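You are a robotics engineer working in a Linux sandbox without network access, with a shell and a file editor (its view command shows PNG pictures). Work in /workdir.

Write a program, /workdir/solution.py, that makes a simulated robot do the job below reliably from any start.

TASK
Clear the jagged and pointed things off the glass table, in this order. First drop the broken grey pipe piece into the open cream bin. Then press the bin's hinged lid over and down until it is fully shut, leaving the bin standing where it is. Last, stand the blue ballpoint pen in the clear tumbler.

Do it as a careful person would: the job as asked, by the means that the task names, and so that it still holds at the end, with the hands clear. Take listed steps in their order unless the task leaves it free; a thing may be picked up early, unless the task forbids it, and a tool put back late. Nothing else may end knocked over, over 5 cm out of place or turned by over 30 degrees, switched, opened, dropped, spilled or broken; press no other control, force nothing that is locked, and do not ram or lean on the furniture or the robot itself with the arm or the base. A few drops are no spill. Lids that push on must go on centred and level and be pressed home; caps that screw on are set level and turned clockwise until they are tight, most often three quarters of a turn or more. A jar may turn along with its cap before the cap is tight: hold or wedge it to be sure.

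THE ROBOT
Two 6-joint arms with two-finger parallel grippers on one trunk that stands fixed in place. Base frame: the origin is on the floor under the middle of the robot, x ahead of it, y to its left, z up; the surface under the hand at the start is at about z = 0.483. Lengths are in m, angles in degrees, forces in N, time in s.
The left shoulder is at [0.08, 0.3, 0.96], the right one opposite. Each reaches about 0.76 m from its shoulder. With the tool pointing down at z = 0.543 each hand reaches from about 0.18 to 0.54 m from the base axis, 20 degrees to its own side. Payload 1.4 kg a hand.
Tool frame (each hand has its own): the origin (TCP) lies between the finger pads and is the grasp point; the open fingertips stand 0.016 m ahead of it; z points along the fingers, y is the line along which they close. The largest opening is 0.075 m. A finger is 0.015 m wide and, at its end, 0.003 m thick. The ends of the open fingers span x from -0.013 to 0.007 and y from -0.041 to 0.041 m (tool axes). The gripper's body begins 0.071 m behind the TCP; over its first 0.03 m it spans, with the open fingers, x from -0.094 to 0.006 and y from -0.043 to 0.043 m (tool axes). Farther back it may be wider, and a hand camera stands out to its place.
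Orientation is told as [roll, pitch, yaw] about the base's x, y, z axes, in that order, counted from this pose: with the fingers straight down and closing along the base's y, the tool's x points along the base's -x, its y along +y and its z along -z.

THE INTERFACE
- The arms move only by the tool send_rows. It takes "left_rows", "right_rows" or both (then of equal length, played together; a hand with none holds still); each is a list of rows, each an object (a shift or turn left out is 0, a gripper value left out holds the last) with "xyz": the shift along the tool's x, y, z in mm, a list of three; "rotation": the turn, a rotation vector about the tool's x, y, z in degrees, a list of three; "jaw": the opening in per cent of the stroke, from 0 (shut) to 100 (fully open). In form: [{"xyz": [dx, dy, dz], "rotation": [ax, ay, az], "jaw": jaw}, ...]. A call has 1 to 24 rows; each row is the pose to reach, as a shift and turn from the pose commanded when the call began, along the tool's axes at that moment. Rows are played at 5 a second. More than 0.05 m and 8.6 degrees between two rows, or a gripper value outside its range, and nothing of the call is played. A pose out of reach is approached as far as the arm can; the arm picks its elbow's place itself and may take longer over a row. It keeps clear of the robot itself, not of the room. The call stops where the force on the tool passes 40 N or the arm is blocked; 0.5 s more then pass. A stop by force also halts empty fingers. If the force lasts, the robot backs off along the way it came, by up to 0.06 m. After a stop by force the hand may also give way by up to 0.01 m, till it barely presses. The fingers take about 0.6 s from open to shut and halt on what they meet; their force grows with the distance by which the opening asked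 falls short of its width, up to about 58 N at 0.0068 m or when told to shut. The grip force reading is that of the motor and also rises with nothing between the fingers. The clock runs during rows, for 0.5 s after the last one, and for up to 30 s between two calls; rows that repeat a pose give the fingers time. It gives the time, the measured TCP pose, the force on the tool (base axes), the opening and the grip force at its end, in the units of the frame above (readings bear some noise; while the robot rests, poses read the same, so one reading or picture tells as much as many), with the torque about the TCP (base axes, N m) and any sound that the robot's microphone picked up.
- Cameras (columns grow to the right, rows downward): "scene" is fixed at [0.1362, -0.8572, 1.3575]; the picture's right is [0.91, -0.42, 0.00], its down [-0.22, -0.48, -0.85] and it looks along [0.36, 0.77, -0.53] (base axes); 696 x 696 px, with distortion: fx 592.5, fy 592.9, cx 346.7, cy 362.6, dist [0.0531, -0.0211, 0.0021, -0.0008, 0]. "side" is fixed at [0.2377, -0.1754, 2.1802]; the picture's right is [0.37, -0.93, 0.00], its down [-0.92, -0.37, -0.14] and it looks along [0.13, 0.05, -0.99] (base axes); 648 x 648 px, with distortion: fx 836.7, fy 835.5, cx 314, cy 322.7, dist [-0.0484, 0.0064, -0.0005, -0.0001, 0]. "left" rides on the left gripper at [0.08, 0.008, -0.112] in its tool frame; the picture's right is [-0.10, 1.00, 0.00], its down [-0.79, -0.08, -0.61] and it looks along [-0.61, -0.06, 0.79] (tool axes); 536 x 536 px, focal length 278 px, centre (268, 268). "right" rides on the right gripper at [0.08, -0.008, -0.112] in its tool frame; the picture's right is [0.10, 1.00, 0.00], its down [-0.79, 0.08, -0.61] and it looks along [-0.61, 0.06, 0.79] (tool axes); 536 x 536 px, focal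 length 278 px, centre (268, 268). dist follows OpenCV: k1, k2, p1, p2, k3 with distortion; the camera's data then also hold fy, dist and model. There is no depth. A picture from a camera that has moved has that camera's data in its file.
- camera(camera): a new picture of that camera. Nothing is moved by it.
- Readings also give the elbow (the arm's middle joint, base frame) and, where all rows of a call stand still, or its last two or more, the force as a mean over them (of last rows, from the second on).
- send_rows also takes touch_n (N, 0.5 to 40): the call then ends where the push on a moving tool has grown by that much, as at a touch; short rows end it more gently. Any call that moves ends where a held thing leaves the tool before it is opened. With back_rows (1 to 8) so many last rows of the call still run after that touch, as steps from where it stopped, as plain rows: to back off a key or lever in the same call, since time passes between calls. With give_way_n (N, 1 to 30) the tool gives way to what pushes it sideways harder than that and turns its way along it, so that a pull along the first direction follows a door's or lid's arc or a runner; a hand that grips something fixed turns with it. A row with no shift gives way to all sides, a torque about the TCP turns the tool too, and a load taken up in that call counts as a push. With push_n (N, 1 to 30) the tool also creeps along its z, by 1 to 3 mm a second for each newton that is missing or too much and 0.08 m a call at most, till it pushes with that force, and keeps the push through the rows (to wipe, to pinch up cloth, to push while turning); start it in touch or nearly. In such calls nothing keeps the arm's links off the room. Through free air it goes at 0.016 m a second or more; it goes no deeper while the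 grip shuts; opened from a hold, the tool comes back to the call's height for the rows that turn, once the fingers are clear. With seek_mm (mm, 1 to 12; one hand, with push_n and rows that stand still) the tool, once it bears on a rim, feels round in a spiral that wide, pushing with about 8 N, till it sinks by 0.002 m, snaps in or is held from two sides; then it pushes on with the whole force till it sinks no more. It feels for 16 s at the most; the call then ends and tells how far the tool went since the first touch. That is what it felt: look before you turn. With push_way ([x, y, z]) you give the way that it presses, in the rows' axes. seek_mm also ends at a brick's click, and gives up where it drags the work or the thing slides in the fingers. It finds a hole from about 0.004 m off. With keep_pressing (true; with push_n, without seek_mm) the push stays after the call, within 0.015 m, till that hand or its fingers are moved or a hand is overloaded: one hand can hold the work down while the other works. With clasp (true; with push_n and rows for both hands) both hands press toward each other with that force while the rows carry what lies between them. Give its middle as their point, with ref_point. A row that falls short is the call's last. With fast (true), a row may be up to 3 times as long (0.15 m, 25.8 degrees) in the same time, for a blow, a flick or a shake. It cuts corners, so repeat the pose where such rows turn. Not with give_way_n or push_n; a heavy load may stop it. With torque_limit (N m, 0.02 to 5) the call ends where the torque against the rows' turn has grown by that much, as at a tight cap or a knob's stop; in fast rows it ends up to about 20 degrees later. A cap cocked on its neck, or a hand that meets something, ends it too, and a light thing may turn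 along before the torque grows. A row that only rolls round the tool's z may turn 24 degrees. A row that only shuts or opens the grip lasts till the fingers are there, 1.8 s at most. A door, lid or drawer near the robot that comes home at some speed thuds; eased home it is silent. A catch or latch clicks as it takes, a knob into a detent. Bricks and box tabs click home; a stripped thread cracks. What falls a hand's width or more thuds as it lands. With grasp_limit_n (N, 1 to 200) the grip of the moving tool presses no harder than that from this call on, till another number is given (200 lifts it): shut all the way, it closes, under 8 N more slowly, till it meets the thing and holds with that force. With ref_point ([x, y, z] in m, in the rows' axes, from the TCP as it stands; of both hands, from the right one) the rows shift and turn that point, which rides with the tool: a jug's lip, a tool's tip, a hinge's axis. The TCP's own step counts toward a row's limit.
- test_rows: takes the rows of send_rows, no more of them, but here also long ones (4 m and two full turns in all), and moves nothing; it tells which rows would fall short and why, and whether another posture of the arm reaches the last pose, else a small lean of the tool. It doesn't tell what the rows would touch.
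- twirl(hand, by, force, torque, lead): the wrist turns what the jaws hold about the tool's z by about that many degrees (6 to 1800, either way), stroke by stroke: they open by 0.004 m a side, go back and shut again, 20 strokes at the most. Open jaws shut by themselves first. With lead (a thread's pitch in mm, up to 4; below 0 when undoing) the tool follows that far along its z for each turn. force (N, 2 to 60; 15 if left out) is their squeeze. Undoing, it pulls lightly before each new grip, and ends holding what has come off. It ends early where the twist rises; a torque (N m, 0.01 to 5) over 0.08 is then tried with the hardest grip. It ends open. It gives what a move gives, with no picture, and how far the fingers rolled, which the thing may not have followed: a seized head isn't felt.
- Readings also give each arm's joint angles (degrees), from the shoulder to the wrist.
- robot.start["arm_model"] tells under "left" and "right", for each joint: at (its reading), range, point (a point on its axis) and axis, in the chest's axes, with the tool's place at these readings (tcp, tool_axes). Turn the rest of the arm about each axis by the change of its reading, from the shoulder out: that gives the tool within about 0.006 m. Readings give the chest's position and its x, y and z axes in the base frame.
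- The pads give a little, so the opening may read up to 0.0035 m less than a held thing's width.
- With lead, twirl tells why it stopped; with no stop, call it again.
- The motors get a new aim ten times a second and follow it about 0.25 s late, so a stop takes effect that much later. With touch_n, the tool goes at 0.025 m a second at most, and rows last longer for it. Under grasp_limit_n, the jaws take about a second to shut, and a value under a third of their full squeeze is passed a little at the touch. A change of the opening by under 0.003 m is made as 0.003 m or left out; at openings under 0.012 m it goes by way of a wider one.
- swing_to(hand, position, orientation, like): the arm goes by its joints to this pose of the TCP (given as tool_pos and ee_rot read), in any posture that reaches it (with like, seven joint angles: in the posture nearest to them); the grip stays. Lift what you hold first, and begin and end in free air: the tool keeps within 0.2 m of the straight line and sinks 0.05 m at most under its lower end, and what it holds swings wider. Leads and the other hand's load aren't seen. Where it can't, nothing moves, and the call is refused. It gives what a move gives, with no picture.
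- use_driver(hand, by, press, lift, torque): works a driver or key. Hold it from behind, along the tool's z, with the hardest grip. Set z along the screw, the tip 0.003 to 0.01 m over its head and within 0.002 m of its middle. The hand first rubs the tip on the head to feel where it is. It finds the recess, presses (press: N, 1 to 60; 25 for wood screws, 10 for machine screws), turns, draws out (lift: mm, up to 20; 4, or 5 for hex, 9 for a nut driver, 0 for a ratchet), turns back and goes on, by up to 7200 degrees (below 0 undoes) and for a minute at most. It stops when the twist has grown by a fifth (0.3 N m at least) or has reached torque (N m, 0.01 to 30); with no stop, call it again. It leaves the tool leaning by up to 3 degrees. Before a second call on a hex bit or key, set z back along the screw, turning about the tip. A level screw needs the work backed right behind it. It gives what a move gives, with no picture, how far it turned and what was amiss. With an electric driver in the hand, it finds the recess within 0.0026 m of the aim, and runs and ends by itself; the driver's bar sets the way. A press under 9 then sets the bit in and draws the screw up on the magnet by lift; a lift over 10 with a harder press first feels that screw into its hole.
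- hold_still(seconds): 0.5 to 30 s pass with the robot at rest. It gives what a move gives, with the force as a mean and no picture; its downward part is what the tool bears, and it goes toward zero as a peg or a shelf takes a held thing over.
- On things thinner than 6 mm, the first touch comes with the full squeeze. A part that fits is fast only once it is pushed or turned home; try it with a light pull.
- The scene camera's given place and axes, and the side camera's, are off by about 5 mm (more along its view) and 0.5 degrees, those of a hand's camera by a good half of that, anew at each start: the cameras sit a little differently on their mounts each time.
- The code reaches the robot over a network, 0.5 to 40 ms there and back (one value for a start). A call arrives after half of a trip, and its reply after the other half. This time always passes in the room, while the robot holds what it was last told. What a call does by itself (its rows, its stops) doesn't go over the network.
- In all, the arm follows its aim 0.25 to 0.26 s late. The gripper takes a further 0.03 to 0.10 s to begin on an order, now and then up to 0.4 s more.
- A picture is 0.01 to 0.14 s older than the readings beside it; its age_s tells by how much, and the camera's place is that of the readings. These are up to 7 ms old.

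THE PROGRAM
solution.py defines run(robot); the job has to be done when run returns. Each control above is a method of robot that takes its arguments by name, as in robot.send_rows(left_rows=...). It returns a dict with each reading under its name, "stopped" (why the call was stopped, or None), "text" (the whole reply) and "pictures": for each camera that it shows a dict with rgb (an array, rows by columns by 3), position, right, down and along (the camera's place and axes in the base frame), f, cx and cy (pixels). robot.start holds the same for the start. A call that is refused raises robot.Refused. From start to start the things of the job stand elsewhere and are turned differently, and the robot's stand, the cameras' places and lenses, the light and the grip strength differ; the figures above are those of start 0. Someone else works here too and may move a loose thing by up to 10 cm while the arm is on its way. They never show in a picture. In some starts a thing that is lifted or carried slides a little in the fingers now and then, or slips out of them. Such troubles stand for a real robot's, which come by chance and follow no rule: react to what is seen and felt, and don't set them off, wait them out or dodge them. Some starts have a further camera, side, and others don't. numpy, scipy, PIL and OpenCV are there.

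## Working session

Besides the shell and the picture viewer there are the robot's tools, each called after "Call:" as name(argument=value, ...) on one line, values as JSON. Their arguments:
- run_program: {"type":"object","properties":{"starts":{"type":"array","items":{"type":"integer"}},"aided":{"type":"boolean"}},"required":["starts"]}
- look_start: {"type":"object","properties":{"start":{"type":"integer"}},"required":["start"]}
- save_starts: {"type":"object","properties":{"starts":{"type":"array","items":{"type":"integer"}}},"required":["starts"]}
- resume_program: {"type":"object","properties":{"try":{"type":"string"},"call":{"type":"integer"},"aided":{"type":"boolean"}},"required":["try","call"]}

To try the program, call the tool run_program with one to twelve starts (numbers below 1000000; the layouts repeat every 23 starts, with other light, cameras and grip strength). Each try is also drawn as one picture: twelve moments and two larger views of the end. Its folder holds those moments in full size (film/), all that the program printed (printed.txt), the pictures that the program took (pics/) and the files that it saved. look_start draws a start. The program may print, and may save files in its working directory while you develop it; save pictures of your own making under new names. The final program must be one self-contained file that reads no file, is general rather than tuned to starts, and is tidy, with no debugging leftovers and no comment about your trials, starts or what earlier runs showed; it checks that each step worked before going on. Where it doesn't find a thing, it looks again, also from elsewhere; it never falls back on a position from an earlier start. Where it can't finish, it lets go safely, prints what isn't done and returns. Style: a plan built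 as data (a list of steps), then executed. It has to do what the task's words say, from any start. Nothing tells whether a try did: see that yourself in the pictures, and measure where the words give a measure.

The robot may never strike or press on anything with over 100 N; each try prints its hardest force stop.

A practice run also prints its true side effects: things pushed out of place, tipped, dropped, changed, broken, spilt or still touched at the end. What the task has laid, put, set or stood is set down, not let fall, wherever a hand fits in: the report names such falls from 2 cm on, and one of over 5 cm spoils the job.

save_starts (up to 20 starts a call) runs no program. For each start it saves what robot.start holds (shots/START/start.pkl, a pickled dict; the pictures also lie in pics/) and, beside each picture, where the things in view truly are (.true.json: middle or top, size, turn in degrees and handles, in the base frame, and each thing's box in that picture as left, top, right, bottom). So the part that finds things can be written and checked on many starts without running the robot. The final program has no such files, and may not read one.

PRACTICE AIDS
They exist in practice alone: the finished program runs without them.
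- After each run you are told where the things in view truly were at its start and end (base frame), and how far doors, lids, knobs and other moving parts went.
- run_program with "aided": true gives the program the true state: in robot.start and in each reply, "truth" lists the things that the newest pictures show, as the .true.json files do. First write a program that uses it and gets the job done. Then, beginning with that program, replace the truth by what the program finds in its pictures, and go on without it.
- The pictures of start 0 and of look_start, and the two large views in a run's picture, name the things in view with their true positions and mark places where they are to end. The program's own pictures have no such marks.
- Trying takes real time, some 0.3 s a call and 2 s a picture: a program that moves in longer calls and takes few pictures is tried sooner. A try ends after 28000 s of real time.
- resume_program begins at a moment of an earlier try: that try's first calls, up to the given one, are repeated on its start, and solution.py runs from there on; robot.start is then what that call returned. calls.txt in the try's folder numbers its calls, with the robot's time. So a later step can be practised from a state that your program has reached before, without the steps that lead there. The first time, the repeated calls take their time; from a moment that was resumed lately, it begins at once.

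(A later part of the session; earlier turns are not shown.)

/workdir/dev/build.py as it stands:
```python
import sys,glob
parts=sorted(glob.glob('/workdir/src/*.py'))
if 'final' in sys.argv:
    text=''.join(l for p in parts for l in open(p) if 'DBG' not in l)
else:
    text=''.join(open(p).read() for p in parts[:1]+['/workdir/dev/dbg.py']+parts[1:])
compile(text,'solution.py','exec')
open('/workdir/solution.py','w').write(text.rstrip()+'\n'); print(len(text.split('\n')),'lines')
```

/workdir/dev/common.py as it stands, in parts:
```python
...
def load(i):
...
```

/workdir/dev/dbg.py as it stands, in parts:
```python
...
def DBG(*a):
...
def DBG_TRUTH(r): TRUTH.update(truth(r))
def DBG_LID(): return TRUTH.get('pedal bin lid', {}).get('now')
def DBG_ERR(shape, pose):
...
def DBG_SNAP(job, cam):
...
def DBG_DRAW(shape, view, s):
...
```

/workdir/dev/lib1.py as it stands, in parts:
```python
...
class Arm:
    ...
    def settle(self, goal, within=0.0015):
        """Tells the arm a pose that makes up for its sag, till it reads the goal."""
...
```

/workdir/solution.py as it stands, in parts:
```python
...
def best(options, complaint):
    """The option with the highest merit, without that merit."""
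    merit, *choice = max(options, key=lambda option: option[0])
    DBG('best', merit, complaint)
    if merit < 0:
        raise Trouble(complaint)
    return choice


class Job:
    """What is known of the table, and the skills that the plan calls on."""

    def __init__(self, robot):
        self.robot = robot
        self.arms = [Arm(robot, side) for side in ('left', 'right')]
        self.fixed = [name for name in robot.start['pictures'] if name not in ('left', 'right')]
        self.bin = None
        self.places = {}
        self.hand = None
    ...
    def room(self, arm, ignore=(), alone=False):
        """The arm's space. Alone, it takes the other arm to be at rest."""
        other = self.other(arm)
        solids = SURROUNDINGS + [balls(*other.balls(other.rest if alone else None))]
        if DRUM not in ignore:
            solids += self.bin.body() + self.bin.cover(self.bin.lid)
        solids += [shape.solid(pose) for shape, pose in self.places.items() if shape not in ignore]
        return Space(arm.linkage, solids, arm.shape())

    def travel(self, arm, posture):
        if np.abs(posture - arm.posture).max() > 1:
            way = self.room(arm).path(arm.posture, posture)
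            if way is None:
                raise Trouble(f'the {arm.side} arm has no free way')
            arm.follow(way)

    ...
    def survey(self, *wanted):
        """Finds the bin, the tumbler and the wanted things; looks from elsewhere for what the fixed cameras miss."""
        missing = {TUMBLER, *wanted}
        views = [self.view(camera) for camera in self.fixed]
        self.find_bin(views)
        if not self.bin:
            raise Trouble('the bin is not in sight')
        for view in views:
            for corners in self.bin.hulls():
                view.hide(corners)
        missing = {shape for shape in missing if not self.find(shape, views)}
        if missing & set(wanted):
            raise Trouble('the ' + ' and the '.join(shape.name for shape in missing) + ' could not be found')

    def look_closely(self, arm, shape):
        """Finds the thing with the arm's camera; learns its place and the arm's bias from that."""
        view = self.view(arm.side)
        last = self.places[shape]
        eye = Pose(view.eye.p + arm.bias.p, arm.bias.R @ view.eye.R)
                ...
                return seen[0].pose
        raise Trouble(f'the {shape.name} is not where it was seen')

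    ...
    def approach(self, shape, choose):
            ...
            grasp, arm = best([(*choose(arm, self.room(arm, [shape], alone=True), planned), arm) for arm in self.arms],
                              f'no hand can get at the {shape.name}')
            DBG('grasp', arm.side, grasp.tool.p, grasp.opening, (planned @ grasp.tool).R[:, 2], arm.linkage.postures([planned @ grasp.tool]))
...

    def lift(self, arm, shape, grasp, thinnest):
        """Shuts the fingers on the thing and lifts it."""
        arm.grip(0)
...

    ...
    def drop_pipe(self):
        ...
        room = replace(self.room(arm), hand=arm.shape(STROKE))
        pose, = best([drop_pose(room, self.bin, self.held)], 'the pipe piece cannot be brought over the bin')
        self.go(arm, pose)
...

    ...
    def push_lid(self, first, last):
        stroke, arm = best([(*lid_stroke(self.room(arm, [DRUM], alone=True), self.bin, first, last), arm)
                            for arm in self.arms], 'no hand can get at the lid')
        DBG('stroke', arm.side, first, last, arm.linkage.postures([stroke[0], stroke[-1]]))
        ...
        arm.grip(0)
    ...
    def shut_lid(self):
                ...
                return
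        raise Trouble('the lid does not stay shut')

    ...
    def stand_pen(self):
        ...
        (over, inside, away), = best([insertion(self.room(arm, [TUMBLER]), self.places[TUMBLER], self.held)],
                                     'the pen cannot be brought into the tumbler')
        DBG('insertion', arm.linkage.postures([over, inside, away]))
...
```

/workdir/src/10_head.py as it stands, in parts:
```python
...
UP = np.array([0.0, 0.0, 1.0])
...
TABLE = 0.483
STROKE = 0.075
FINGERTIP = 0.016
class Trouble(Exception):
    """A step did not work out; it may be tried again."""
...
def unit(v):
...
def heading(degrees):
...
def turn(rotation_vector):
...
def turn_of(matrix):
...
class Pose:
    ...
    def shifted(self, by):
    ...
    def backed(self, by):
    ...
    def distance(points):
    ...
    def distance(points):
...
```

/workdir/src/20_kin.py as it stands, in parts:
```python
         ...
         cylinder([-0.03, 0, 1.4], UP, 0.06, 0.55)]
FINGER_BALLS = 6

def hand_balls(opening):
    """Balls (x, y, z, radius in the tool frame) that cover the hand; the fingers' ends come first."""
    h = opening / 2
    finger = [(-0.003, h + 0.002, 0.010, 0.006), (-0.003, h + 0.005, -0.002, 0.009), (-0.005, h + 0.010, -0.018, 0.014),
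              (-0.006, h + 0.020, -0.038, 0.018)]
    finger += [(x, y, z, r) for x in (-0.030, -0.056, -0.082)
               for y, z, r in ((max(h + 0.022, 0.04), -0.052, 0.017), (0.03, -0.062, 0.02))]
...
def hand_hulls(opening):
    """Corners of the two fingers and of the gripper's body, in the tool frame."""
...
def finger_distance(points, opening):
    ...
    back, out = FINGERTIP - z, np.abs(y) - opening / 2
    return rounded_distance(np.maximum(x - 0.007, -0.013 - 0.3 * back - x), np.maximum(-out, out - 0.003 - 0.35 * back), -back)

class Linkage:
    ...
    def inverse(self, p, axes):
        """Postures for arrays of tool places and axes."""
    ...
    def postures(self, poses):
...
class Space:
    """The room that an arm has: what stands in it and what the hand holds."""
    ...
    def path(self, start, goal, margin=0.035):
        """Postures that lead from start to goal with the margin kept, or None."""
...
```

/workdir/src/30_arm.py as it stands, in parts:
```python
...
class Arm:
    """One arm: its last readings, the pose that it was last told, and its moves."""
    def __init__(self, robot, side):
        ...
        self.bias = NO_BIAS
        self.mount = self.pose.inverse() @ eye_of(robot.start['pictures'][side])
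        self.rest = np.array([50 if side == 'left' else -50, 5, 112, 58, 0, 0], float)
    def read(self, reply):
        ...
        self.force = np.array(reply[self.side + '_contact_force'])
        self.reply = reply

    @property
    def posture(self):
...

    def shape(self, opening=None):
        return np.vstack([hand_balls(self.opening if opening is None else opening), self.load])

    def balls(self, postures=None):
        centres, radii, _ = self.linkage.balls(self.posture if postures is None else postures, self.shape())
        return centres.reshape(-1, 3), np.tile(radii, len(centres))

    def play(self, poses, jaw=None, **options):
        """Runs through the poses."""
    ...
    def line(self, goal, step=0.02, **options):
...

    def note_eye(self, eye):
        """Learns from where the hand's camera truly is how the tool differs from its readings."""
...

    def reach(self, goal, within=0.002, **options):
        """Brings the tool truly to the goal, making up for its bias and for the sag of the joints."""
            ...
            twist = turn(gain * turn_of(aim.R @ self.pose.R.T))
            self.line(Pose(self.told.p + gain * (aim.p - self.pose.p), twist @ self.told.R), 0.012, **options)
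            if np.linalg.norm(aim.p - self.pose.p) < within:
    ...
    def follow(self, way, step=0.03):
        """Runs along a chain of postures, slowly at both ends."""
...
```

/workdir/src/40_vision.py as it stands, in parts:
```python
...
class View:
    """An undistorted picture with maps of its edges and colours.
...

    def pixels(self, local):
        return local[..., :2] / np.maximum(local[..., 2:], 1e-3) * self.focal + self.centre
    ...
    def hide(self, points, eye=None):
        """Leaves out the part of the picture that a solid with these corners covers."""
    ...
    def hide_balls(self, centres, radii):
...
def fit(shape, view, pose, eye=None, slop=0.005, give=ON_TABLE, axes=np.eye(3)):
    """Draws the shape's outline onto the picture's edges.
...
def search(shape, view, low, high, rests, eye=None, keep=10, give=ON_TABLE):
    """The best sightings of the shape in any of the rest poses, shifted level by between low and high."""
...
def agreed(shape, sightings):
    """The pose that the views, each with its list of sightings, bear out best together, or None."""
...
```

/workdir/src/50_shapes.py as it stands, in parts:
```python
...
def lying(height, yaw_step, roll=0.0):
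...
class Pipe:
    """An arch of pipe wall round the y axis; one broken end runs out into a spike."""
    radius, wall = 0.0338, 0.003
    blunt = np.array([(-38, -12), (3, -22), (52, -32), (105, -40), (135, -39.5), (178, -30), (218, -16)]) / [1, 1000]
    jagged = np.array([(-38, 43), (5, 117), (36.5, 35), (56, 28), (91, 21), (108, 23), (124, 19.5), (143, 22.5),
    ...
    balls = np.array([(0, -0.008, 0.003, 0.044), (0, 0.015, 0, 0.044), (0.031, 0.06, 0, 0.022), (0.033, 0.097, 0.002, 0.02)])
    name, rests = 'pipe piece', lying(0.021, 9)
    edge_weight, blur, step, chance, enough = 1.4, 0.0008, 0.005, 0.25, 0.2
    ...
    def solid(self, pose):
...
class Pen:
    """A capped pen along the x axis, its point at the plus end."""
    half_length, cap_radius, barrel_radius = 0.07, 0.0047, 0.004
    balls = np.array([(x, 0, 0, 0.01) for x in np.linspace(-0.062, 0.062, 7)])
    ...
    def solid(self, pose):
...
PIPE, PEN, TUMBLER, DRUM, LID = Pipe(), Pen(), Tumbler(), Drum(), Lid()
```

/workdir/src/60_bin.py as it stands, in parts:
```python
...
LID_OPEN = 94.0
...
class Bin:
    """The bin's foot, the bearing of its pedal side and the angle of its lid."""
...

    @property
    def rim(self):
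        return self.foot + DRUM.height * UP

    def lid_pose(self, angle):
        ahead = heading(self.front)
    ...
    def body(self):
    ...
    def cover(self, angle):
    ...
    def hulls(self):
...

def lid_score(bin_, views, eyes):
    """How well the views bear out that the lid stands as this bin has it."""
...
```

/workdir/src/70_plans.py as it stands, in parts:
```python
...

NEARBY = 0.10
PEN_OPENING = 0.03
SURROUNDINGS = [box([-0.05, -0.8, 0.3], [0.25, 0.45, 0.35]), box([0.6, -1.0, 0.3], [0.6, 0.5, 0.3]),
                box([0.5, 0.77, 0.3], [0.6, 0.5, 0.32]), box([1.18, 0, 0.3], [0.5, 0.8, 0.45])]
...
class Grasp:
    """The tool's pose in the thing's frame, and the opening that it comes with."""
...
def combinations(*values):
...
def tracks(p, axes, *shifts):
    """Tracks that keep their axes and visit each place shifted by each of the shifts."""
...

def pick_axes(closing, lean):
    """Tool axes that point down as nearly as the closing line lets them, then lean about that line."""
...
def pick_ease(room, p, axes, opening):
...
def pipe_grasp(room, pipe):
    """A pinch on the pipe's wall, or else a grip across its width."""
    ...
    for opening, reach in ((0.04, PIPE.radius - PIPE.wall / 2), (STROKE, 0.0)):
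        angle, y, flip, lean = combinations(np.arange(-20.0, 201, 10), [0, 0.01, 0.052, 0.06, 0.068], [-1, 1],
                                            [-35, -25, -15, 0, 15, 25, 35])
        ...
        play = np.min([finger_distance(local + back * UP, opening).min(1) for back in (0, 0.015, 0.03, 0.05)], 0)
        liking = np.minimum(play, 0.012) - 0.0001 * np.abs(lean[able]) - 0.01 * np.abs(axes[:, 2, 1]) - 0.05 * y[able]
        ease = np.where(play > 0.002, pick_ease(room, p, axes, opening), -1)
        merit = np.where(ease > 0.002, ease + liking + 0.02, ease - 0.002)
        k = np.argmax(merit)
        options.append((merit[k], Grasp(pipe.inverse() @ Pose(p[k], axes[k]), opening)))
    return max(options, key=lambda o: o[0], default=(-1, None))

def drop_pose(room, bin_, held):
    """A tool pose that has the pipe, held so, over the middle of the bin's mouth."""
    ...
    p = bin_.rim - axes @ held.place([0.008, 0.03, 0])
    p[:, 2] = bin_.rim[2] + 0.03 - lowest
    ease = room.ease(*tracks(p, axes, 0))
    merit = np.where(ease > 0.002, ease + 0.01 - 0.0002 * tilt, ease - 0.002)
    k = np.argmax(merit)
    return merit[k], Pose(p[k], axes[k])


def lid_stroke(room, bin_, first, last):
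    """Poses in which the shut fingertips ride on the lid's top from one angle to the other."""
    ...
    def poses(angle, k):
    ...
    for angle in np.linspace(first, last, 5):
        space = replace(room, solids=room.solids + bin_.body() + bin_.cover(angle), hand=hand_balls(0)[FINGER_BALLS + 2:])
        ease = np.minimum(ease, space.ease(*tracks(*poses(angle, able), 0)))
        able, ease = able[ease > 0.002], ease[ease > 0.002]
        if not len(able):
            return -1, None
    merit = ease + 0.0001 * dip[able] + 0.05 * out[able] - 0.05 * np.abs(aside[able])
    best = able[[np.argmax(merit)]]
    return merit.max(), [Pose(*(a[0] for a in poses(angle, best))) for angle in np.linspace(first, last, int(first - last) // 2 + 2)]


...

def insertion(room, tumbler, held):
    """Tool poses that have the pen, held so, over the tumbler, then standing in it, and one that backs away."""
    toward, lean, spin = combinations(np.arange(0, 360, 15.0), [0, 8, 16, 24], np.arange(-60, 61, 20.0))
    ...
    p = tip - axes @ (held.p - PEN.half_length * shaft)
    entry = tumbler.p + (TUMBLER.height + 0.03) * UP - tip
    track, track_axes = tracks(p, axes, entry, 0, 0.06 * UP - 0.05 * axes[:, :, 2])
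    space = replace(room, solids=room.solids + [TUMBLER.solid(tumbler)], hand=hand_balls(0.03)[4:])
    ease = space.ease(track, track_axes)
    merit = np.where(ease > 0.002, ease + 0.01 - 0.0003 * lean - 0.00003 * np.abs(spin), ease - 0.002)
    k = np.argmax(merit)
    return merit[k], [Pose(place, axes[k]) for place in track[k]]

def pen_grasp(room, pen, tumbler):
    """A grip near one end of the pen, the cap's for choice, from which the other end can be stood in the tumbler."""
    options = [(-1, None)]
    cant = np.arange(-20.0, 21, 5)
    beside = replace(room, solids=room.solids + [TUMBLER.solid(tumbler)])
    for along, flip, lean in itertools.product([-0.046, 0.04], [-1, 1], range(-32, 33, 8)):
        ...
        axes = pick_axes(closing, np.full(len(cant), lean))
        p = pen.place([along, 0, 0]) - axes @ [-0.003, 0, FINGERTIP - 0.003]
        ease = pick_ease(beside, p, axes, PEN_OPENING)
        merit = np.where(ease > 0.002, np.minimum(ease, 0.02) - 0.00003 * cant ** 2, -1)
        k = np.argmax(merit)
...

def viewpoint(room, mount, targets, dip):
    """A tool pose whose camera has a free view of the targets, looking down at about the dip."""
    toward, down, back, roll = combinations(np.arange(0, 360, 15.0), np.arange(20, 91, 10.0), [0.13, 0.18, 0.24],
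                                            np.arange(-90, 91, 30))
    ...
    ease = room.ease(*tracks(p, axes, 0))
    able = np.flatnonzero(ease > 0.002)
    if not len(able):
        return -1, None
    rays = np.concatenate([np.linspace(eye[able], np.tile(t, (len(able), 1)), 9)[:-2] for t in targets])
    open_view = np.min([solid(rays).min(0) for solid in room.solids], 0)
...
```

View /workdir/dev/m1.jpg

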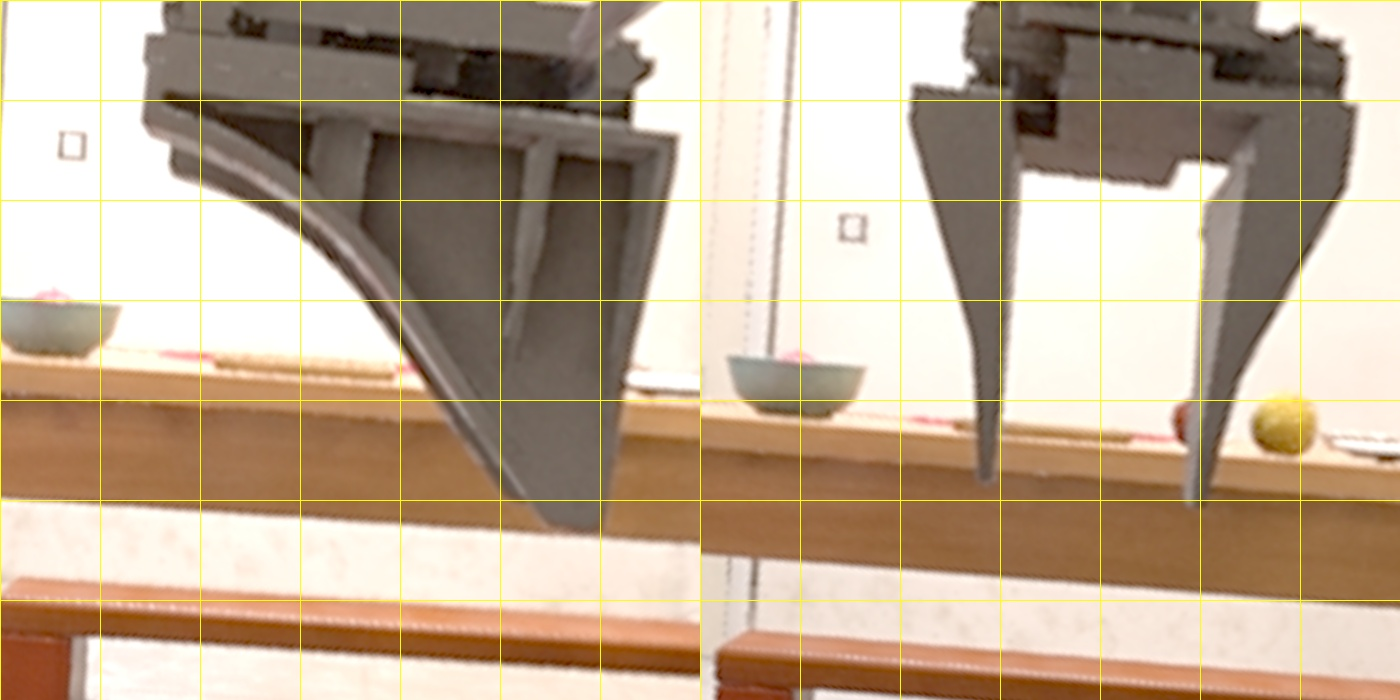

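```bash
cd /workdir; python - <<'EOF'
p='/workdir/src/20_kin.py'; s=open(p).read()
s=s.replace("FINGER_BALLS = 6","FINGER_BALLS = 8")
s=s.replace('''    finger = [(-0.003, h + 0.002, 0.010, 0.006), (-0.003, h + 0.005, -0.002, 0.009), (-0.005, h + 0.010, -0.018, 0.014),
              (-0.006, h + 0.020, -0.038, 0.018)]
''','''    finger = [(0, h + 0.002, 0.010, 0.006), (-0.002, h + 0.004, -0.002, 0.009), (-0.019, h + 0.004, -0.009, 0.009),
              (-0.005, h + 0.008, -0.018, 0.013), (-0.006, h + 0.014, -0.04, 0.016), (-0.036, h + 0.007, -0.03, 0.013)]
''')
s=s.replace("np.maximum(x - 0.007, -0.013 - 0.3 * back - x)","np.maximum(x - 0.008, 0.6 * (-0.006 - 1.3 * back - x))")
open(p,'w').write(s)

p='/workdir/src/50_shapes.py'; s=open(p).read()
s=s.replace("name, rests = 'pipe piece', lying(0.021, 9)","name, rests = 'pipe piece', lying(0.021, 9) + lying(radius, 9, roll=154)")
open(p,'w').write(s)

p='/workdir/src/70_plans.py'; s=open(p).read()
s=s.replace("hand_balls(0)[FINGER_BALLS + 2:]","hand_balls(0)[FINGER_BALLS + 4:]")
s=s.replace("axes @ [-0.003, 0, FINGERTIP - 0.003]","axes @ [0, 0, FINGERTIP - 0.003]")
s=s.replace('''def pick_axes(''','''def easiest(ease, liking):
    """The index of the best track and its merit. Liking, which is at most zero, only ranks those that can be run."""
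    merit = np.where(ease > TIGHTEST, np.maximum(ease + liking + 0.03, 1e-4), ease - TIGHTEST - 1e-4)
    return np.argmax(merit), merit.max()


def pick_axes(''')
s=s.replace("NEARBY = 0.10\n","NEARBY = 0.10\nTIGHTEST = 0.002\n")
s=s.replace('''        liking = np.minimum(play, 0.012) - 0.0001 * np.abs(lean[able]) - 0.01 * np.abs(axes[:, 2, 1]) - 0.05 * y[able]
        ease = np.where(play > 0.002, pick_ease(room, p, axes, opening), -1)
        merit = np.where(ease > 0.002, ease + liking + 0.02, ease - 0.002)
        k = np.argmax(merit)
        options.append((merit[k], Grasp(pipe.inverse() @ Pose(p[k], axes[k]), opening)))
''','''        liking = 1.5 * np.minimum(play - 0.012, 0) - 0.0001 * np.abs(lean[able]) - 0.01 * np.abs(axes[:, 2, 1]) - 0.05 * y[able]
        k, merit = easiest(np.where(play > 0.002, pick_ease(room, p, axes, opening), -1), liking)
        options.append((merit, Grasp(pipe.inverse() @ Pose(p[k], axes[k]), opening)))
''')
s=s.replace("[0, 0.01, 0.052, 0.06, 0.068]","[0, 0.01, 0.054, 0.062, 0.07]")
s=s.replace('''    ease = room.ease(*tracks(p, axes, 0))
    merit = np.where(ease > 0.002, ease + 0.01 - 0.0002 * tilt, ease - 0.002)
    k = np.argmax(merit)
    return merit[k], Pose(p[k], axes[k])
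''','''    space = replace(room, hand=np.vstack([hand_balls(STROKE), load_balls(PIPE, held)]))
    k, merit = easiest(space.ease(*tracks(p, axes, 0)), -0.0002 * tilt)
    return merit, Pose(p[k], axes[k])
''')
s=s.replace("p[:, 2] = bin_.rim[2] + 0.03 - lowest","p[:, 2] = bin_.rim[2] + 0.025 - lowest")
s=s.replace('''def pick_axes(''','''def load_balls(shape, held):
    return np.c_[held.place(shape.balls[:, :3]), shape.balls[:, 3]]


def pick_axes(''',1)
s=s.replace("able[ease > 0.002], ease[ease > 0.002]","able[ease > TIGHTEST], ease[ease > TIGHTEST]")
s=s.replace('''    merit = ease + 0.0001 * dip[able] + 0.05 * out[able] - 0.05 * np.abs(aside[able])
    best = able[[np.argmax(merit)]]
    return merit.max(), [Pose(*(a[0] for a in poses(angle, best))) for angle in np.linspace(first, last, int(first - last) // 2 + 2)]
''','''    k, merit = easiest(ease, (0.0001 * (dip - 70) + 0.05 * (out - 0.21) - 0.05 * np.abs(aside))[able])
    angles = np.linspace(first, last, int(first - last) // 2 + 2)
    return merit, [Pose(*(a[0] for a in poses(angle, able[[k]]))) for angle in angles]
''')
s=s.replace('''def insertion(room, tumbler, held):
    """Tool poses that have the pen, held so, over the tumbler, then standing in it, and one that backs away."""''','''def insertion(room, tumbler, held, like=None):
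    """Tool poses that have the pen, held so, over the tumbler, then standing in it, and one that backs away.

    Axes near the ones given as like are preferred.
    """''')
s=s.replace("(TUMBLER.height + 0.03) * UP - tip","(TUMBLER.height + 0.04) * UP - tip")
s=s.replace('''    ease = space.ease(track, track_axes)
    merit = np.where(ease > 0.002, ease + 0.01 - 0.0003 * lean - 0.00003 * np.abs(spin), ease - 0.002)
    k = np.argmax(merit)
    return merit[k], [Pose''','''    change = 0 if like is None else np.linalg.norm(turn_of(axes @ like.T), axis=1)
    k, merit = easiest(space.ease(track, track_axes), -0.0003 * lean - 0.00003 * np.abs(spin) - 0.0003 * change)
    return merit, [Pose''')
a=s.index("        merit = np.where(ease > 0.002, np.minimum(ease, 0.02)"); b=s.index("def viewpoint")
s=s[:a]+'''        k, merit = easiest(np.minimum(ease, 0.02), -0.00003 * cant ** 2 - 0.004 * (along > 0) - 0.0001 * abs(lean))
        if merit > 0:
            tool = pen.inverse() @ Pose(p[k], axes[k])
            standing = insertion(room, tumbler, tool.inverse())[0]
            options.append((merit + 0.6 * min(standing, 0.045) if standing > 0 else 0.1 * merit, Grasp(tool, PEN_OPENING)))
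    return max(options, key=lambda o: o[0])


def first_look(room, grasp_pose, opening):
    """A pose some way short of the grasp, shifted aside where that gives more room."""
    shifts = np.vstack([np.zeros(3), 0.03 * heading(np.arange(0, 360, 45.0)) + 0.01 * UP])
    near = grasp_pose.backed(NEARBY)
    ease = replace(room, hand=hand_balls(opening)).ease(*tracks(near.p + shifts, np.tile(near.R, (len(shifts), 1, 1)), 0))
    return near.shifted(shifts[easiest(ease, -0.1 * np.linalg.norm(shifts, axis=1))[0]])


def free_spot(room, source, load):
    """A tool pose that lays the load down as it was picked up at the source, at a roomy spot of the table."""
    x, y, spin = combinations(np.arange(0.3, 0.43, 0.04), np.arange(-0.2, 0.13, 0.04), np.arange(0, 360, 30.0))
    axes = turn(np.outer(spin, UP)) @ source.R
    middle = axes @ load[:, :3].mean(0)
    p = np.c_[x - middle[:, 0], y - middle[:, 1], np.full(len(x), source.p[2] + 0.002)]
    laid = p[:, None] + load[:, :3] @ axes.transpose(0, 2, 1)
    around = np.min([(solid(laid) - load[:, 3]).min(1) for solid in room.solids], 0)
    ease = np.minimum(pick_ease(room, p, axes, 0.04), around)
    k, merit = easiest(ease, 0.2 * np.minimum(around - 0.1, 0))
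    return merit, Pose(p[k], axes[k])


'''+s[b:]
a=s.index("    able = np.flatnonzero(ease > 0.002)\n    if not len(able):\n        return -1, None\n    rays")
s=s[:a]+'''    rays = np.concatenate([np.linspace(eye, np.tile(t, (len(eye), 1)), 9)[:-2] for t in targets])[:, ease > TIGHTEST]
    blocked = np.zeros(len(eye))
    blocked[ease > TIGHTEST] = np.clip(0.03 - np.min([solid(rays).min(0) for solid in room.solids], 0), 0, 0.04)
    sight = np.degrees(np.arcsin(unit(eye - np.mean(targets, 0))[:, 2]))
    k, merit = easiest(ease, -0.6 * blocked - 0.05 * np.abs(back - distance) - 0.0002 * np.abs(sight - dip))
    return merit, Pose(p[k], axes[k])


'''
s=s.replace('''def viewpoint(room, mount, targets, dip):
    """A tool pose whose camera has a free view of the targets, looking down at about the dip."""''','''def viewpoint(room, mount, targets, dip, distance):
    """A tool pose whose camera has a free view of the targets, from about that dip and distance."""''')
s=s.replace("[0.13, 0.18, 0.24]","[0.13, 0.19, 0.25]")
s=s.replace('''    """A grip near one end of the pen, the cap's for choice, from which the other end can be stood in the tumbler."""''','''    """A grip near one end of the pen, the cap's for choice, from which the other end can be stood in the tumbler.

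    Failing that, any grip: the pen can then be laid down at a handier spot.
    """''')
open(p,'w').write(s)

p='/workdir/src/30_arm.py'; s=open(p).read()
s=s.replace('''    def note_eye(self, eye):''','''    @property
    def true_pose(self):
        return Pose(self.pose.p + self.bias.p, self.bias.R @ self.pose.R)

    def note_eye(self, eye):''')
s=s.replace('''    def reach(self, goal, within=0.002, **options):''','''    def reach(self, goal, within=0.003):''').replace("twist @ self.told.R), 0.012, **options)","twist @ self.told.R), 0.012)")
open(p,'w').write(s)
EOF
cat > src/80_job.py <<'EOF'
# ---------------------------------------------------------------- the job

FIXED_DOUBT, HAND_DOUBT = (0.004, 0.4), (0.008, 3.5)
WORK_AREA = (0.16, -0.42), (0.62, 0.28)
BIN_AREA = (0.3, -0.55), (0.8, 0.3)
OVERVIEWS = [(0.33, -0.17), (0.36, 0.07), (0.3, -0.32), (0.5, 0.05), (0.25, -0.03)]
IN_THE_AIR = np.array([0.03, 0.03, 0.015, 12, 12, 12])
ARM_ERROR = 0.045
LID_SHUT = 6


def best(options, complaint):
    """The option with the highest merit, without that merit."""
    merit, *choice = max(options, key=lambda option: option[0])
    DBG('best', merit, complaint)
    if merit < 0:
        raise Trouble(complaint)
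    return choice


@dataclass
class Load:
    """What a hand holds: the thing's pose in the tool frame, and the tool's pose when it took it."""
    arm: Arm
    shape: object
    held: Pose
    source: Pose


class Job:
    """What is known of the table, and the skills that the plan calls on."""

    def __init__(self, robot):
        self.robot = robot
        self.arms = [Arm(robot, side) for side in ('left', 'right')]
        self.fixed = [name for name in robot.start['pictures'] if name not in ('left', 'right')]
        self.bin = None
        self.places = {}
        self.load = None

    def other(self, arm):
        return next(a for a in self.arms if a is not arm)

    # ---- moving

    def room(self, arm, ignore=(), alone=False):
        """The arm's space. Alone, it takes the other arm to be at rest."""
        other = self.other(arm)
        solids = SURROUNDINGS + [balls(*other.balls(other.rest if alone else None))]
        if DRUM not in ignore:
            solids += self.bin.body() + self.bin.cover(self.bin.lid)
        solids += [shape.solid(pose) for shape, pose in self.places.items() if shape not in ignore]
        return Space(arm.linkage, solids, arm.shape())

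    def travel(self, arm, posture):
        if np.abs(posture - arm.posture).max() > 1:
            way = self.room(arm).path(arm.posture, posture)
            if way is None:
                raise Trouble(f'the {arm.side} arm has no free way')
            arm.follow(way)

    def go(self, arm, pose):
        self.travel(arm, arm.linkage.postures([pose])[0])

    def park(self, arm):
        self.travel(arm, arm.rest)

    def clear_hands(self):
        for arm in sorted(self.arms, key=lambda a: -a.moved_at):
            self.park(arm)

    # ---- looking

    def view(self, camera, hide_bin=True):
        """A new picture, with what the robot and the bin cover left out."""
        reply = self.robot.camera(camera=camera)
        DBG_TRUTH(reply)
        view = View(reply['pictures'][camera], FIXED_DOUBT if camera in self.fixed else HAND_DOUBT)
        for arm in self.arms:
            if arm.side == camera:
                for corners in hand_hulls(arm.opening):
                    view.hide(arm.pose.place(corners))
            elif camera in self.fixed and not len(arm.load):
                view.hide_balls(*arm.balls())
        return view

    def find_bin(self, views):
        foot = agreed(DRUM, [search(DRUM, view, *BIN_AREA, DRUM.rests) for view in views])
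        if foot and self.bin and self.bin.lid < LID_OPEN:
            self.bin = replace(self.bin, foot=foot.p)
        elif foot:
            fronts = np.arange(0, 360, 4.0)
            scores = lid_scores([Bin(foot.p, front) for front in fronts], views)
            if max(scores) > 0.3:
                self.bin = Bin(foot.p, fronts[np.argmax(scores)])
            DBG('bin', foot.p, fronts[np.argmax(scores)], max(scores), DBG_ERR(DRUM, foot))

    def find(self, shape, views):
        place = agreed(shape, [search(shape, view, *WORK_AREA, shape.rests) for view in views])
        DBG('find', shape.name, place and place.p, place and DBG_ERR(shape, place))
        if place:
            self.places[shape] = place
        return place

    def glance(self, shapes):
        """Finds the bin and the things with the fixed cameras. Gives the things that they miss."""
        views = [self.view(camera) for camera in self.fixed]
        self.find_bin(views)
        if not self.bin:
            return shapes
        for view, corners in itertools.product(views, self.bin.hulls()):
            view.hide(corners)
        return [shape for shape in shapes if not self.find(shape, views)]

    def survey(self, *wanted):
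        """Finds the bin, the tumbler and the wanted things, if need be with the arms aside or with a hand's camera."""
        missing = self.glance([TUMBLER, *wanted])
        if not self.bin:
            for arm in self.arms:
                arm.follow([arm.posture, np.r_[arm.posture[0], arm.rest[1:]], arm.rest])
        elif missing:
            self.clear_hands()
        missing = missing and self.glance(missing)
        if not self.bin:
            raise Trouble('the bin is not in sight')
        for spot in OVERVIEWS:
            if missing:
                arm = self.look_from_above(np.array([*spot, TABLE]))
                view = self.view(arm.side)
                missing = [shape for shape in missing if not self.find(shape, [view])]
        if missing:
            raise Trouble(' and '.join(f'the {shape.name}' for shape in missing) + ' could not be found')

    def look_from_above(self, target):
        pose, arm = best([(*viewpoint(self.room(arm, alone=True), arm.mount, [target], 70, 0.25), arm) for arm in self.arms],
                         'no hand can look there')
        self.park(self.other(arm))
        self.go(arm, pose)
        return arm

    def look_closely(self, arm, shape, view):
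        """Finds the thing near its known place in the arm's view and learns the arm's bias from it. Gives the true eye."""
        last = self.places[shape]
        eye = arm.true_pose @ arm.mount
        rests = [rest for rest in shape.rests if rest.near(last, 9, 20)]
        seen = search(shape, view, last.p[:2] - ARM_ERROR, last.p[:2] + ARM_ERROR, rests, eye)
        DBG('close', shape.name, np.array([s.score for s in seen[:4]]))
        if not seen or seen[0].score < shape.chance + 0.05 or not seen[0].pose.near(last, ARM_ERROR, 20):
            raise Trouble(f'the {shape.name} is no longer where it was seen')
        DBG_DRAW(shape, view, seen[0])
        self.places[shape] = Pose(last.p, seen[0].pose.R)
        eye = seen[0].eye.shifted(last.p - seen[0].pose.p)
        arm.note_eye(eye)
        DBG('  moved', 1000 * (seen[0].pose.p - last.p), 'bias', 1000 * arm.bias.p, turn_of(arm.bias.R), DBG_ERR(shape, seen[0].pose))
        return eye

    # ---- taking and leaving things

    def approach(self, shape, choose):
        """Brings the hand that suits best, guided by its camera, to just short of its grasp."""
        grasp, arm = best([(*choose(arm), arm) for arm in self.arms], f'no hand can get at the {shape.name}')
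        DBG('grasp', arm.side, grasp.tool.p, grasp.opening, (self.places[shape] @ grasp.tool).R[:, 2], arm.linkage.postures([self.places[shape] @ grasp.tool]))
        self.park(self.other(arm))
        arm.grip(grasp.opening)
        self.go(arm, first_look(self.room(arm), self.places[shape] @ grasp.tool, grasp.opening))
        for back in (0.07, 0.04, 0.015):
            self.look_closely(arm, shape, self.view(arm.side))
            arm.reach((self.places[shape] @ grasp.tool).backed(back))
        return arm, grasp

    def lift(self, arm, shape, grasp):
        """Shuts the fingers on the thing and lifts it."""
        arm.grip(0)
        self.load = Load(arm, shape, grasp.tool.inverse(), arm.pose)
        self.check_grip()
        arm.load = load_balls(shape, self.load.held)
        self.places.pop(shape)
        arm.line(arm.pose.shifted(0.06 * UP), 0.012)
        DBG_SNAP(self, arm.side)

    def check_grip(self):
        if self.load.arm.opening < self.load.shape.thinnest:
            raise Trouble(f'the {self.load.shape.name} is not between the fingers')

    def let_go(self, opening):
        arm, self.load = self.load.arm, None
        arm.load = arm.load[:0]
        arm.grip(opening)

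    def recover(self):
        """Lays down what is held and takes the hands out of the way."""
        if self.load:
            arm = self.load.arm
            arm.grip(0)
            if arm.opening >= self.load.shape.thinnest:
                self.lay_down()
            self.let_go(0.04)
        for arm in self.arms:
            if arm.pose.p[2] < TABLE + 0.09:
                arm.line(arm.pose.shifted(0.04 * UP).backed(0.03))
        if self.bin:
            self.clear_hands()

    def lay_down(self):
        arm = self.load.arm
        if arm.pose.p[2] < TABLE + 0.25:
            arm.line(arm.pose.shifted(0.05 * UP))
        self.park(self.other(arm))
        self.glance([TUMBLER])
        pose, = best([free_spot(self.room(arm), self.load.source, load_balls(self.load.shape, self.load.held))],
                     'there is no free spot on the table')
        self.go(arm, pose.shifted(0.06 * UP))
        arm.line(pose.shifted(0.01 * UP), 0.01)
        arm.press(-UP, 2)

    # ---- the pipe piece

    def take_pipe(self):
        def choose(arm):
            room = self.room(arm, [PIPE], alone=True)
            merit, grasp = pipe_grasp(room, self.places[PIPE])
            return (merit if merit < 0 else min(merit, 1.2 * drop_pose(room, self.bin, grasp.tool.inverse())[0])), grasp

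        self.survey(PIPE)
        arm, grasp = self.approach(PIPE, choose)
        arm.line(arm.told.backed(-0.015), 0.006)
        DBG_SNAP(self, arm.side)
        self.lift(arm, PIPE, grasp)

    def drop_pipe(self):
        arm = self.load.arm
        self.glance([])
        pose, = best([drop_pose(self.room(arm), self.bin, self.load.held)], 'the pipe piece cannot be brought over the bin')
        self.go(arm, pose)
        self.check_grip()
        DBG_SNAP(self, 'scene')
        DBG_SNAP(self, arm.side)
        self.let_go(STROKE)
        DBG_SNAP(self, arm.side)

    # ---- the lid

    def lid_angle(self):
        angles = np.r_[0, 3, 6, 10:LID_OPEN:6, LID_OPEN]
        scores = lid_scores([replace(self.bin, lid=angle) for angle in angles], [self.view(camera) for camera in self.fixed])
        DBG('lid', np.round(scores, 2), DBG_LID())
        return angles[np.argmax(scores)]

    def push_lid(self, first, last):
        stroke, arm = best([(*lid_stroke(self.room(arm, [DRUM], alone=True), self.bin, first, last), arm)
                            for arm in self.arms], 'no hand can get at the lid')
        DBG('stroke', arm.side, first, last, arm.linkage.postures([stroke[0], stroke[-1]]))
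        self.park(self.other(arm))
        arm.grip(0)
        self.go(arm, stroke[0])
        self.bin = replace(self.bin, lid=last)
        arm.play(stroke)
        if last == 0:
            arm.press(-UP, 8)
        arm.line(stroke[-1].shifted(0.06 * self.bin.lid_pose(last).R[:, 2]))
        self.park(arm)

    def shut_lid(self):
        self.glance([])
        for _ in range(5):
            last = 0 if self.bin.lid < 55 else self.bin.lid - 45
            self.push_lid(self.bin.lid + 13, last)
            self.bin = replace(self.bin, lid=self.lid_angle())
            if last == 0 and self.bin.lid <= LID_SHUT:
                return
        raise Trouble('the lid does not stay shut')

    # ---- the pen

    def take_pen(self):
        self.survey(PEN)
        arm, grasp = self.approach(PEN, lambda arm: pen_grasp(
            self.room(arm, [PEN, TUMBLER], alone=True), self.places[PEN], self.places[TUMBLER]))
        arm.line(arm.told.backed(-0.015), 0.006)
        arm.press(-UP, 3)
        DBG_SNAP(self, arm.side)
        self.lift(arm, PEN, grasp)

    def watch_pen(self, watcher):
        """Sees how the held pen lies to the tumbler; learns from it the holding arm's bias and the pen's turn in the fingers."""
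        arm, held = self.load.arm, self.load.held
        view = self.view(watcher.side)
        eye = self.look_closely(watcher, TUMBLER, view)
        view.settle(eye)
        grip = np.array([held.inverse().p[0], 0, 0])
        expected = arm.true_pose @ held
        sight = unit(expected.p - eye.p)
        rests = [Pose(expected.p * UP, turn(angle * sight) @ expected.R) for angle in range(-32, 33, 4)]
        seen = search(PEN, view, expected.p[:2] - 0.06, expected.p[:2] + 0.06, rests, give=IN_THE_AIR)
        DBG('watch', np.array([s.score for s in seen[:4]]))
        if not seen or seen[0].score < PEN.chance:
            return False
        DBG_DRAW(PEN, view, seen[0])
        pen = seen[0].pose
        swung = turn(np.degrees(np.cross(expected.R[:, 0], pen.R[:, 0])))
        axes = arm.true_pose.R.T @ swung @ expected.R
        self.load.held = Pose(held.place(grip) - axes @ grip, axes)
        arm.bias = arm.bias.shifted(pen.place(grip) - expected.place(grip))
        arm.load = load_balls(PEN, self.load.held)
        DBG('  pen', pen.p, pen.R[:, 0], 'swung', turn_of(swung), 'bias', 1000 * arm.bias.p, DBG_ERR(PEN, pen))
        return True

    def plan_insertion(self, like=None):
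        return best([insertion(self.room(self.load.arm, [TUMBLER]), self.places[TUMBLER], self.load.held, like)],
                    'the pen cannot be brought into the tumbler')[0]

    def stand_pen(self):
        arm = self.load.arm
        watcher = self.other(arm)
        self.glance([TUMBLER])
        over, inside, away = self.plan_insertion()
        DBG('insertion', arm.linkage.postures([over, inside, away]))
        self.go(arm, over)
        room = self.room(watcher, [TUMBLER])
        room.solids.append(balls(*arm.balls(arm.linkage.postures([inside, away]), loaded=False)))
        tumbler = self.places[TUMBLER]
        pose, = best([viewpoint(room, watcher.mount, [tumbler.p + 0.06 * UP, tumbler.p + 0.18 * UP], 30, 0.16)],
                     'the other hand cannot watch the tumbler')
        watcher.grip(STROKE)
        self.go(watcher, pose)
        DBG_SNAP(self, arm.side)
        for _ in range(2):
            self.watch_pen(watcher)
            over, inside, away = self.plan_insertion(over.R)
            arm.reach(over)
        arm.reach(inside.shifted(0.03 * UP))
        self.watch_pen(watcher)
        arm.reach(inside)
        self.watch_pen(watcher)
        self.check_grip()
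        self.let_go(0.035)
        arm.reach(away, 0.02)
        DBG_SNAP(self, watcher.side)


def run(robot):
    DBG_TRUTH(robot.start)
    job = Job(robot)
    for steps in ((Job.take_pipe, Job.drop_pipe), (Job.shut_lid,), (Job.take_pen, Job.stand_pen), (Job.clear_hands,)):
        for attempt in range(3):
            try:
                for step in steps:
                    DBG('=====', step.__name__)
                    step(job)
                break
            except Trouble as trouble:
                print('TROUBLE', trouble)
                job.recover()
EOF
python - <<'EOF'
p='/workdir/src/60_bin.py'; s=open(p).read()
a=s.index('def lid_score')
s=s[:a]+'''def lid_scores(bins, views):
    """For bins that stand at one place: how well the views bear out the lid of each."""
    eyes = [fit(DRUM, view, Pose(bins[0].foot, np.eye(3)), slop=0.015, give=np.zeros(6)).eye for view in views]
    give = np.array([0.003, 0.003, 0.002, 0.5, 0.5, 0.5])
    return [sum(fit(LID, view, b.lid_pose(b.lid), eye, 0.006, give).score for view, eye in zip(views, eyes)) for b in bins]


'''
open(p,'w').write(s)
p='/workdir/src/40_vision.py'; s=open(p).read()
s=s.replace('''    def pixels(self, local):''','''    def settle(self, eye):
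        """Takes this as the camera's true place and axes."""
        self.eye, self.doubt = eye, (0.001, 0.2)

    def pixels(self, local):''')
open(p,'w').write(s)
p='/workdir/src/50_shapes.py'; s=open(p).read()
s=s.replace("    radius, wall = 0.0338, 0.003\n","    radius, wall, thinnest = 0.0338, 0.003, 0.0015\n")
s=s.replace("half_length, cap_radius, barrel_radius = 0.07, 0.0047, 0.004","half_length, cap_radius, barrel_radius, thinnest = 0.07, 0.0047, 0.004, 0.003")
open(p,'w').write(s)
p='/workdir/src/30_arm.py'; s=open(p).read()
s=s.replace('''    def shape(self, opening=None):
        return np.vstack([hand_balls(self.opening if opening is None else opening), self.load])

    def balls(self, postures=None):
        centres, radii, _ = self.linkage.balls(self.posture if postures is None else postures, self.shape())
''','''    def shape(self):
        return np.vstack([hand_balls(self.opening), self.load])

    def balls(self, postures=None, loaded=True):
        """Centres and radii of balls over the arm, as it stands or in all of these postures."""
        hand = self.shape() if loaded else hand_balls(self.opening)
        centres, radii, _ = self.linkage.balls(self.posture if postures is None else postures, hand)
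''')
s=s.replace('''        self.reply = reply
''','''        self.moved_at = reply['clock']
        self.reply = reply
''')
s=s.replace('''    @property
    def true_pose''','''    def press(self, way, force):
        """Creeps along the way till the tool presses with about that force."""
        self.play([self.told] * 8, push_n=force, push_way=(self.told.R.T @ way).tolist())

    @property
    def true_pose''')
open(p,'w').write(s)
EOF
python dev/build.py
```

```text
1472 lines
```

Call:
run_program(starts=[1], aided=true)

```text
start 1: the program ran to its end; ended at 255 s after 136 calls; force stops 0; side effects: none; picture: runs/011_start1/film.png
truly, at the start (base frame, m): broken pipe piece middle [0.314, -0.198, 0.51], turned 172.0 degrees; bin top [0.55, -0.23, 0.507], turned 180.0 degrees; pedal bin lid middle [0.55, -0.378, 0.957], turned to 94.0 degrees (shut 0.0, open 94.0); ballpoint pen middle [0.311, 0.13, 0.488], turned 172.0 degrees; tumbler top [0.259, 0.038, 0.495], turned 138.0 degrees; mobile phone middle [0.564, 0.383, 0.584], turned 160.0 degrees; pedal bin middle [0.55, -0.23, 0.656], turned 180.0 degrees
truly, at the end (base frame, m): pedal bin lid middle [0.55, -0.229, 0.846], turned to -0.0 degrees (shut 0.0, open 94.0); ballpoint pen middle [0.26, 0.049, 0.551], turned -113.0 degrees; tumbler top [0.259, 0.038, 0.495], turned 138.0 degrees; plastic bag middle [0.184, 0.52, 0.412]; mobile phone middle [0.564, 0.383, 0.584], turned 160.0 degrees
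truly, parts that move: pedal bin lid turns from 0 (shut) to 94 (open) degrees: 94 at the start, -0 to 94 on the way, -0 at the end; pedal turns from 0 (shut) to 6 (open) degrees: -0 at the start, -0 to -0 on the way, -0 at the end
  moved [ 4.623  4.551 -0.   ] bias [ -2.695  -2.951 -11.465] [ 2.125 -2.338 -0.046] ERR [  9.   2. -46.] yaw -0/138 tilt 0
watch [0.811 0.727 0.604 0.594]
  pen [0.248 0.043 0.667] [ 0.225  0.108 -0.968] swung [27.776 -5.951  5.791] bias [  2.493 -65.202 -30.991] ERR [  1. -15. -12.] yaw 26/-91 tilt 68
best 0.0527 the pen cannot be brought into the tumbler
play right 4 p [0.246 0.09  0.765] err [ -3.5  -5.2 -27.9] [-0.5  0.5  0.4] F [-0.3 -0.7 -3.8] o 0.0116 None ([], 234.4)
play right 1 p [0.249 0.093 0.768] err [ -1.6  -4.7 -26.4] [-0.3  0.4  0.5] F [ 0.7 -1.1 -2.7] o 0.0116 None ([], 235.1)
reach [ 1.6 -0.1  1.1] [ 0.2 -0.1  0.2]
play right 8 p [0.252 0.096 0.689] err [ -2.1  -1.  -19.4] [-0.   0.2  0.4] F [-1.4 -1.5  4.8] o 0.0116 None ([], 237.2)
play right 1 p [0.253 0.094 0.684] err [ -1.5  -0.1 -19. ] [-0.1  0.2  0.1] F [-0.4 -0.3  2.5] o 0.0116 None ([], 238.0)
reach [0.5 1.7 1.8] [ 0.  -0.1 -0.3]
close tumbler [ 0.751  0.061 -0.058 -0.061]
  moved [ 4.485  4.217 -0.   ] bias [ -2.591  -2.745 -11.967] [ 1.945 -2.312 -0.051] ERR [  9.   1. -46.] yaw -0/138 tilt 0
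watch [0.654 0.643 0.4   0.383]
  pen [0.258 0.049 0.599] [ 0.041  0.    -0.999] swung [2.12  5.461 0.088] bias [  5.889 -56.626 -33.134] ERR [  3.  -5. -19.] yaw 0/-105 tilt 64
play right 3 p [0.252 0.084 0.655] err [  1.1   0.4 -18.1] [ 0.  -0.3 -0.3] F [-3.1 -0.6 -0.9] o 0.0116 None ([], 239.7)
reach [2.5 0.5 0.8] [ 0.1 -0.5 -0.3]
close tumbler [ 0.738 -0.05  -0.058 -0.07 ]
  moved [ 4.091  4.915 -0.   ] bias [ -2.23   -3.175 -10.961] [ 2.311 -2.196 -0.04 ] ERR [  8.   2. -46.] yaw -0/138 tilt 0
watch [0.653 0.647 0.398 0.362]
  pen [0.254 0.019 0.563] [ 0.07  -0.148 -0.987] swung [-8.533 -1.293 -0.409] bias [  1.587 -68.511 -40.473] ERR [ -0. -25. -27.] yaw -65/-104 tilt 64
play right 2 p [0.252 0.084 0.654] err [  1.8   0.8 -18.8] [ 0.  -0.5 -0.1] F [-0.7 -0.1  2.6] o 0.0355 None ([], 241.4)
play right 9 p [0.261 0.052 0.739] err [  0.8   1.  -24.7] [-0.2 -0.2 -0.3] F [ 0.8  1.3 -4.5] o 0.0355 None ([], 243.7)
reach [-1.   0.2 -5.9] [-0.2  0.3 -0.1]
snap left [('ballpo', [0.26, 0.049, 0.551], -113.0, 116)]
===== clear_hands
play right 24 p [ 0.257 -0.465  0.84 ] err [  4.4  -2.4 -23.7] [-0.1  0.1  0.5] F [ 3.  -1.8 -0.9] o 0.0355 None ([], 249.6)
play right 2 p [ 0.221 -0.488  0.842] err [  3.9  -0.6 -23.5] [0.1 0.1 0.5] F [ 2.6 -1.3  0.4] o 0.0355 None ([], 250.5)
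play left 18 p [0.22  0.487 0.839] err [  2.5  -0.9 -25.9] [-0.3 -0.  -0.7] F [ 2.1  0.1 -1.1] o 0.075 None ([], 254.6)
```

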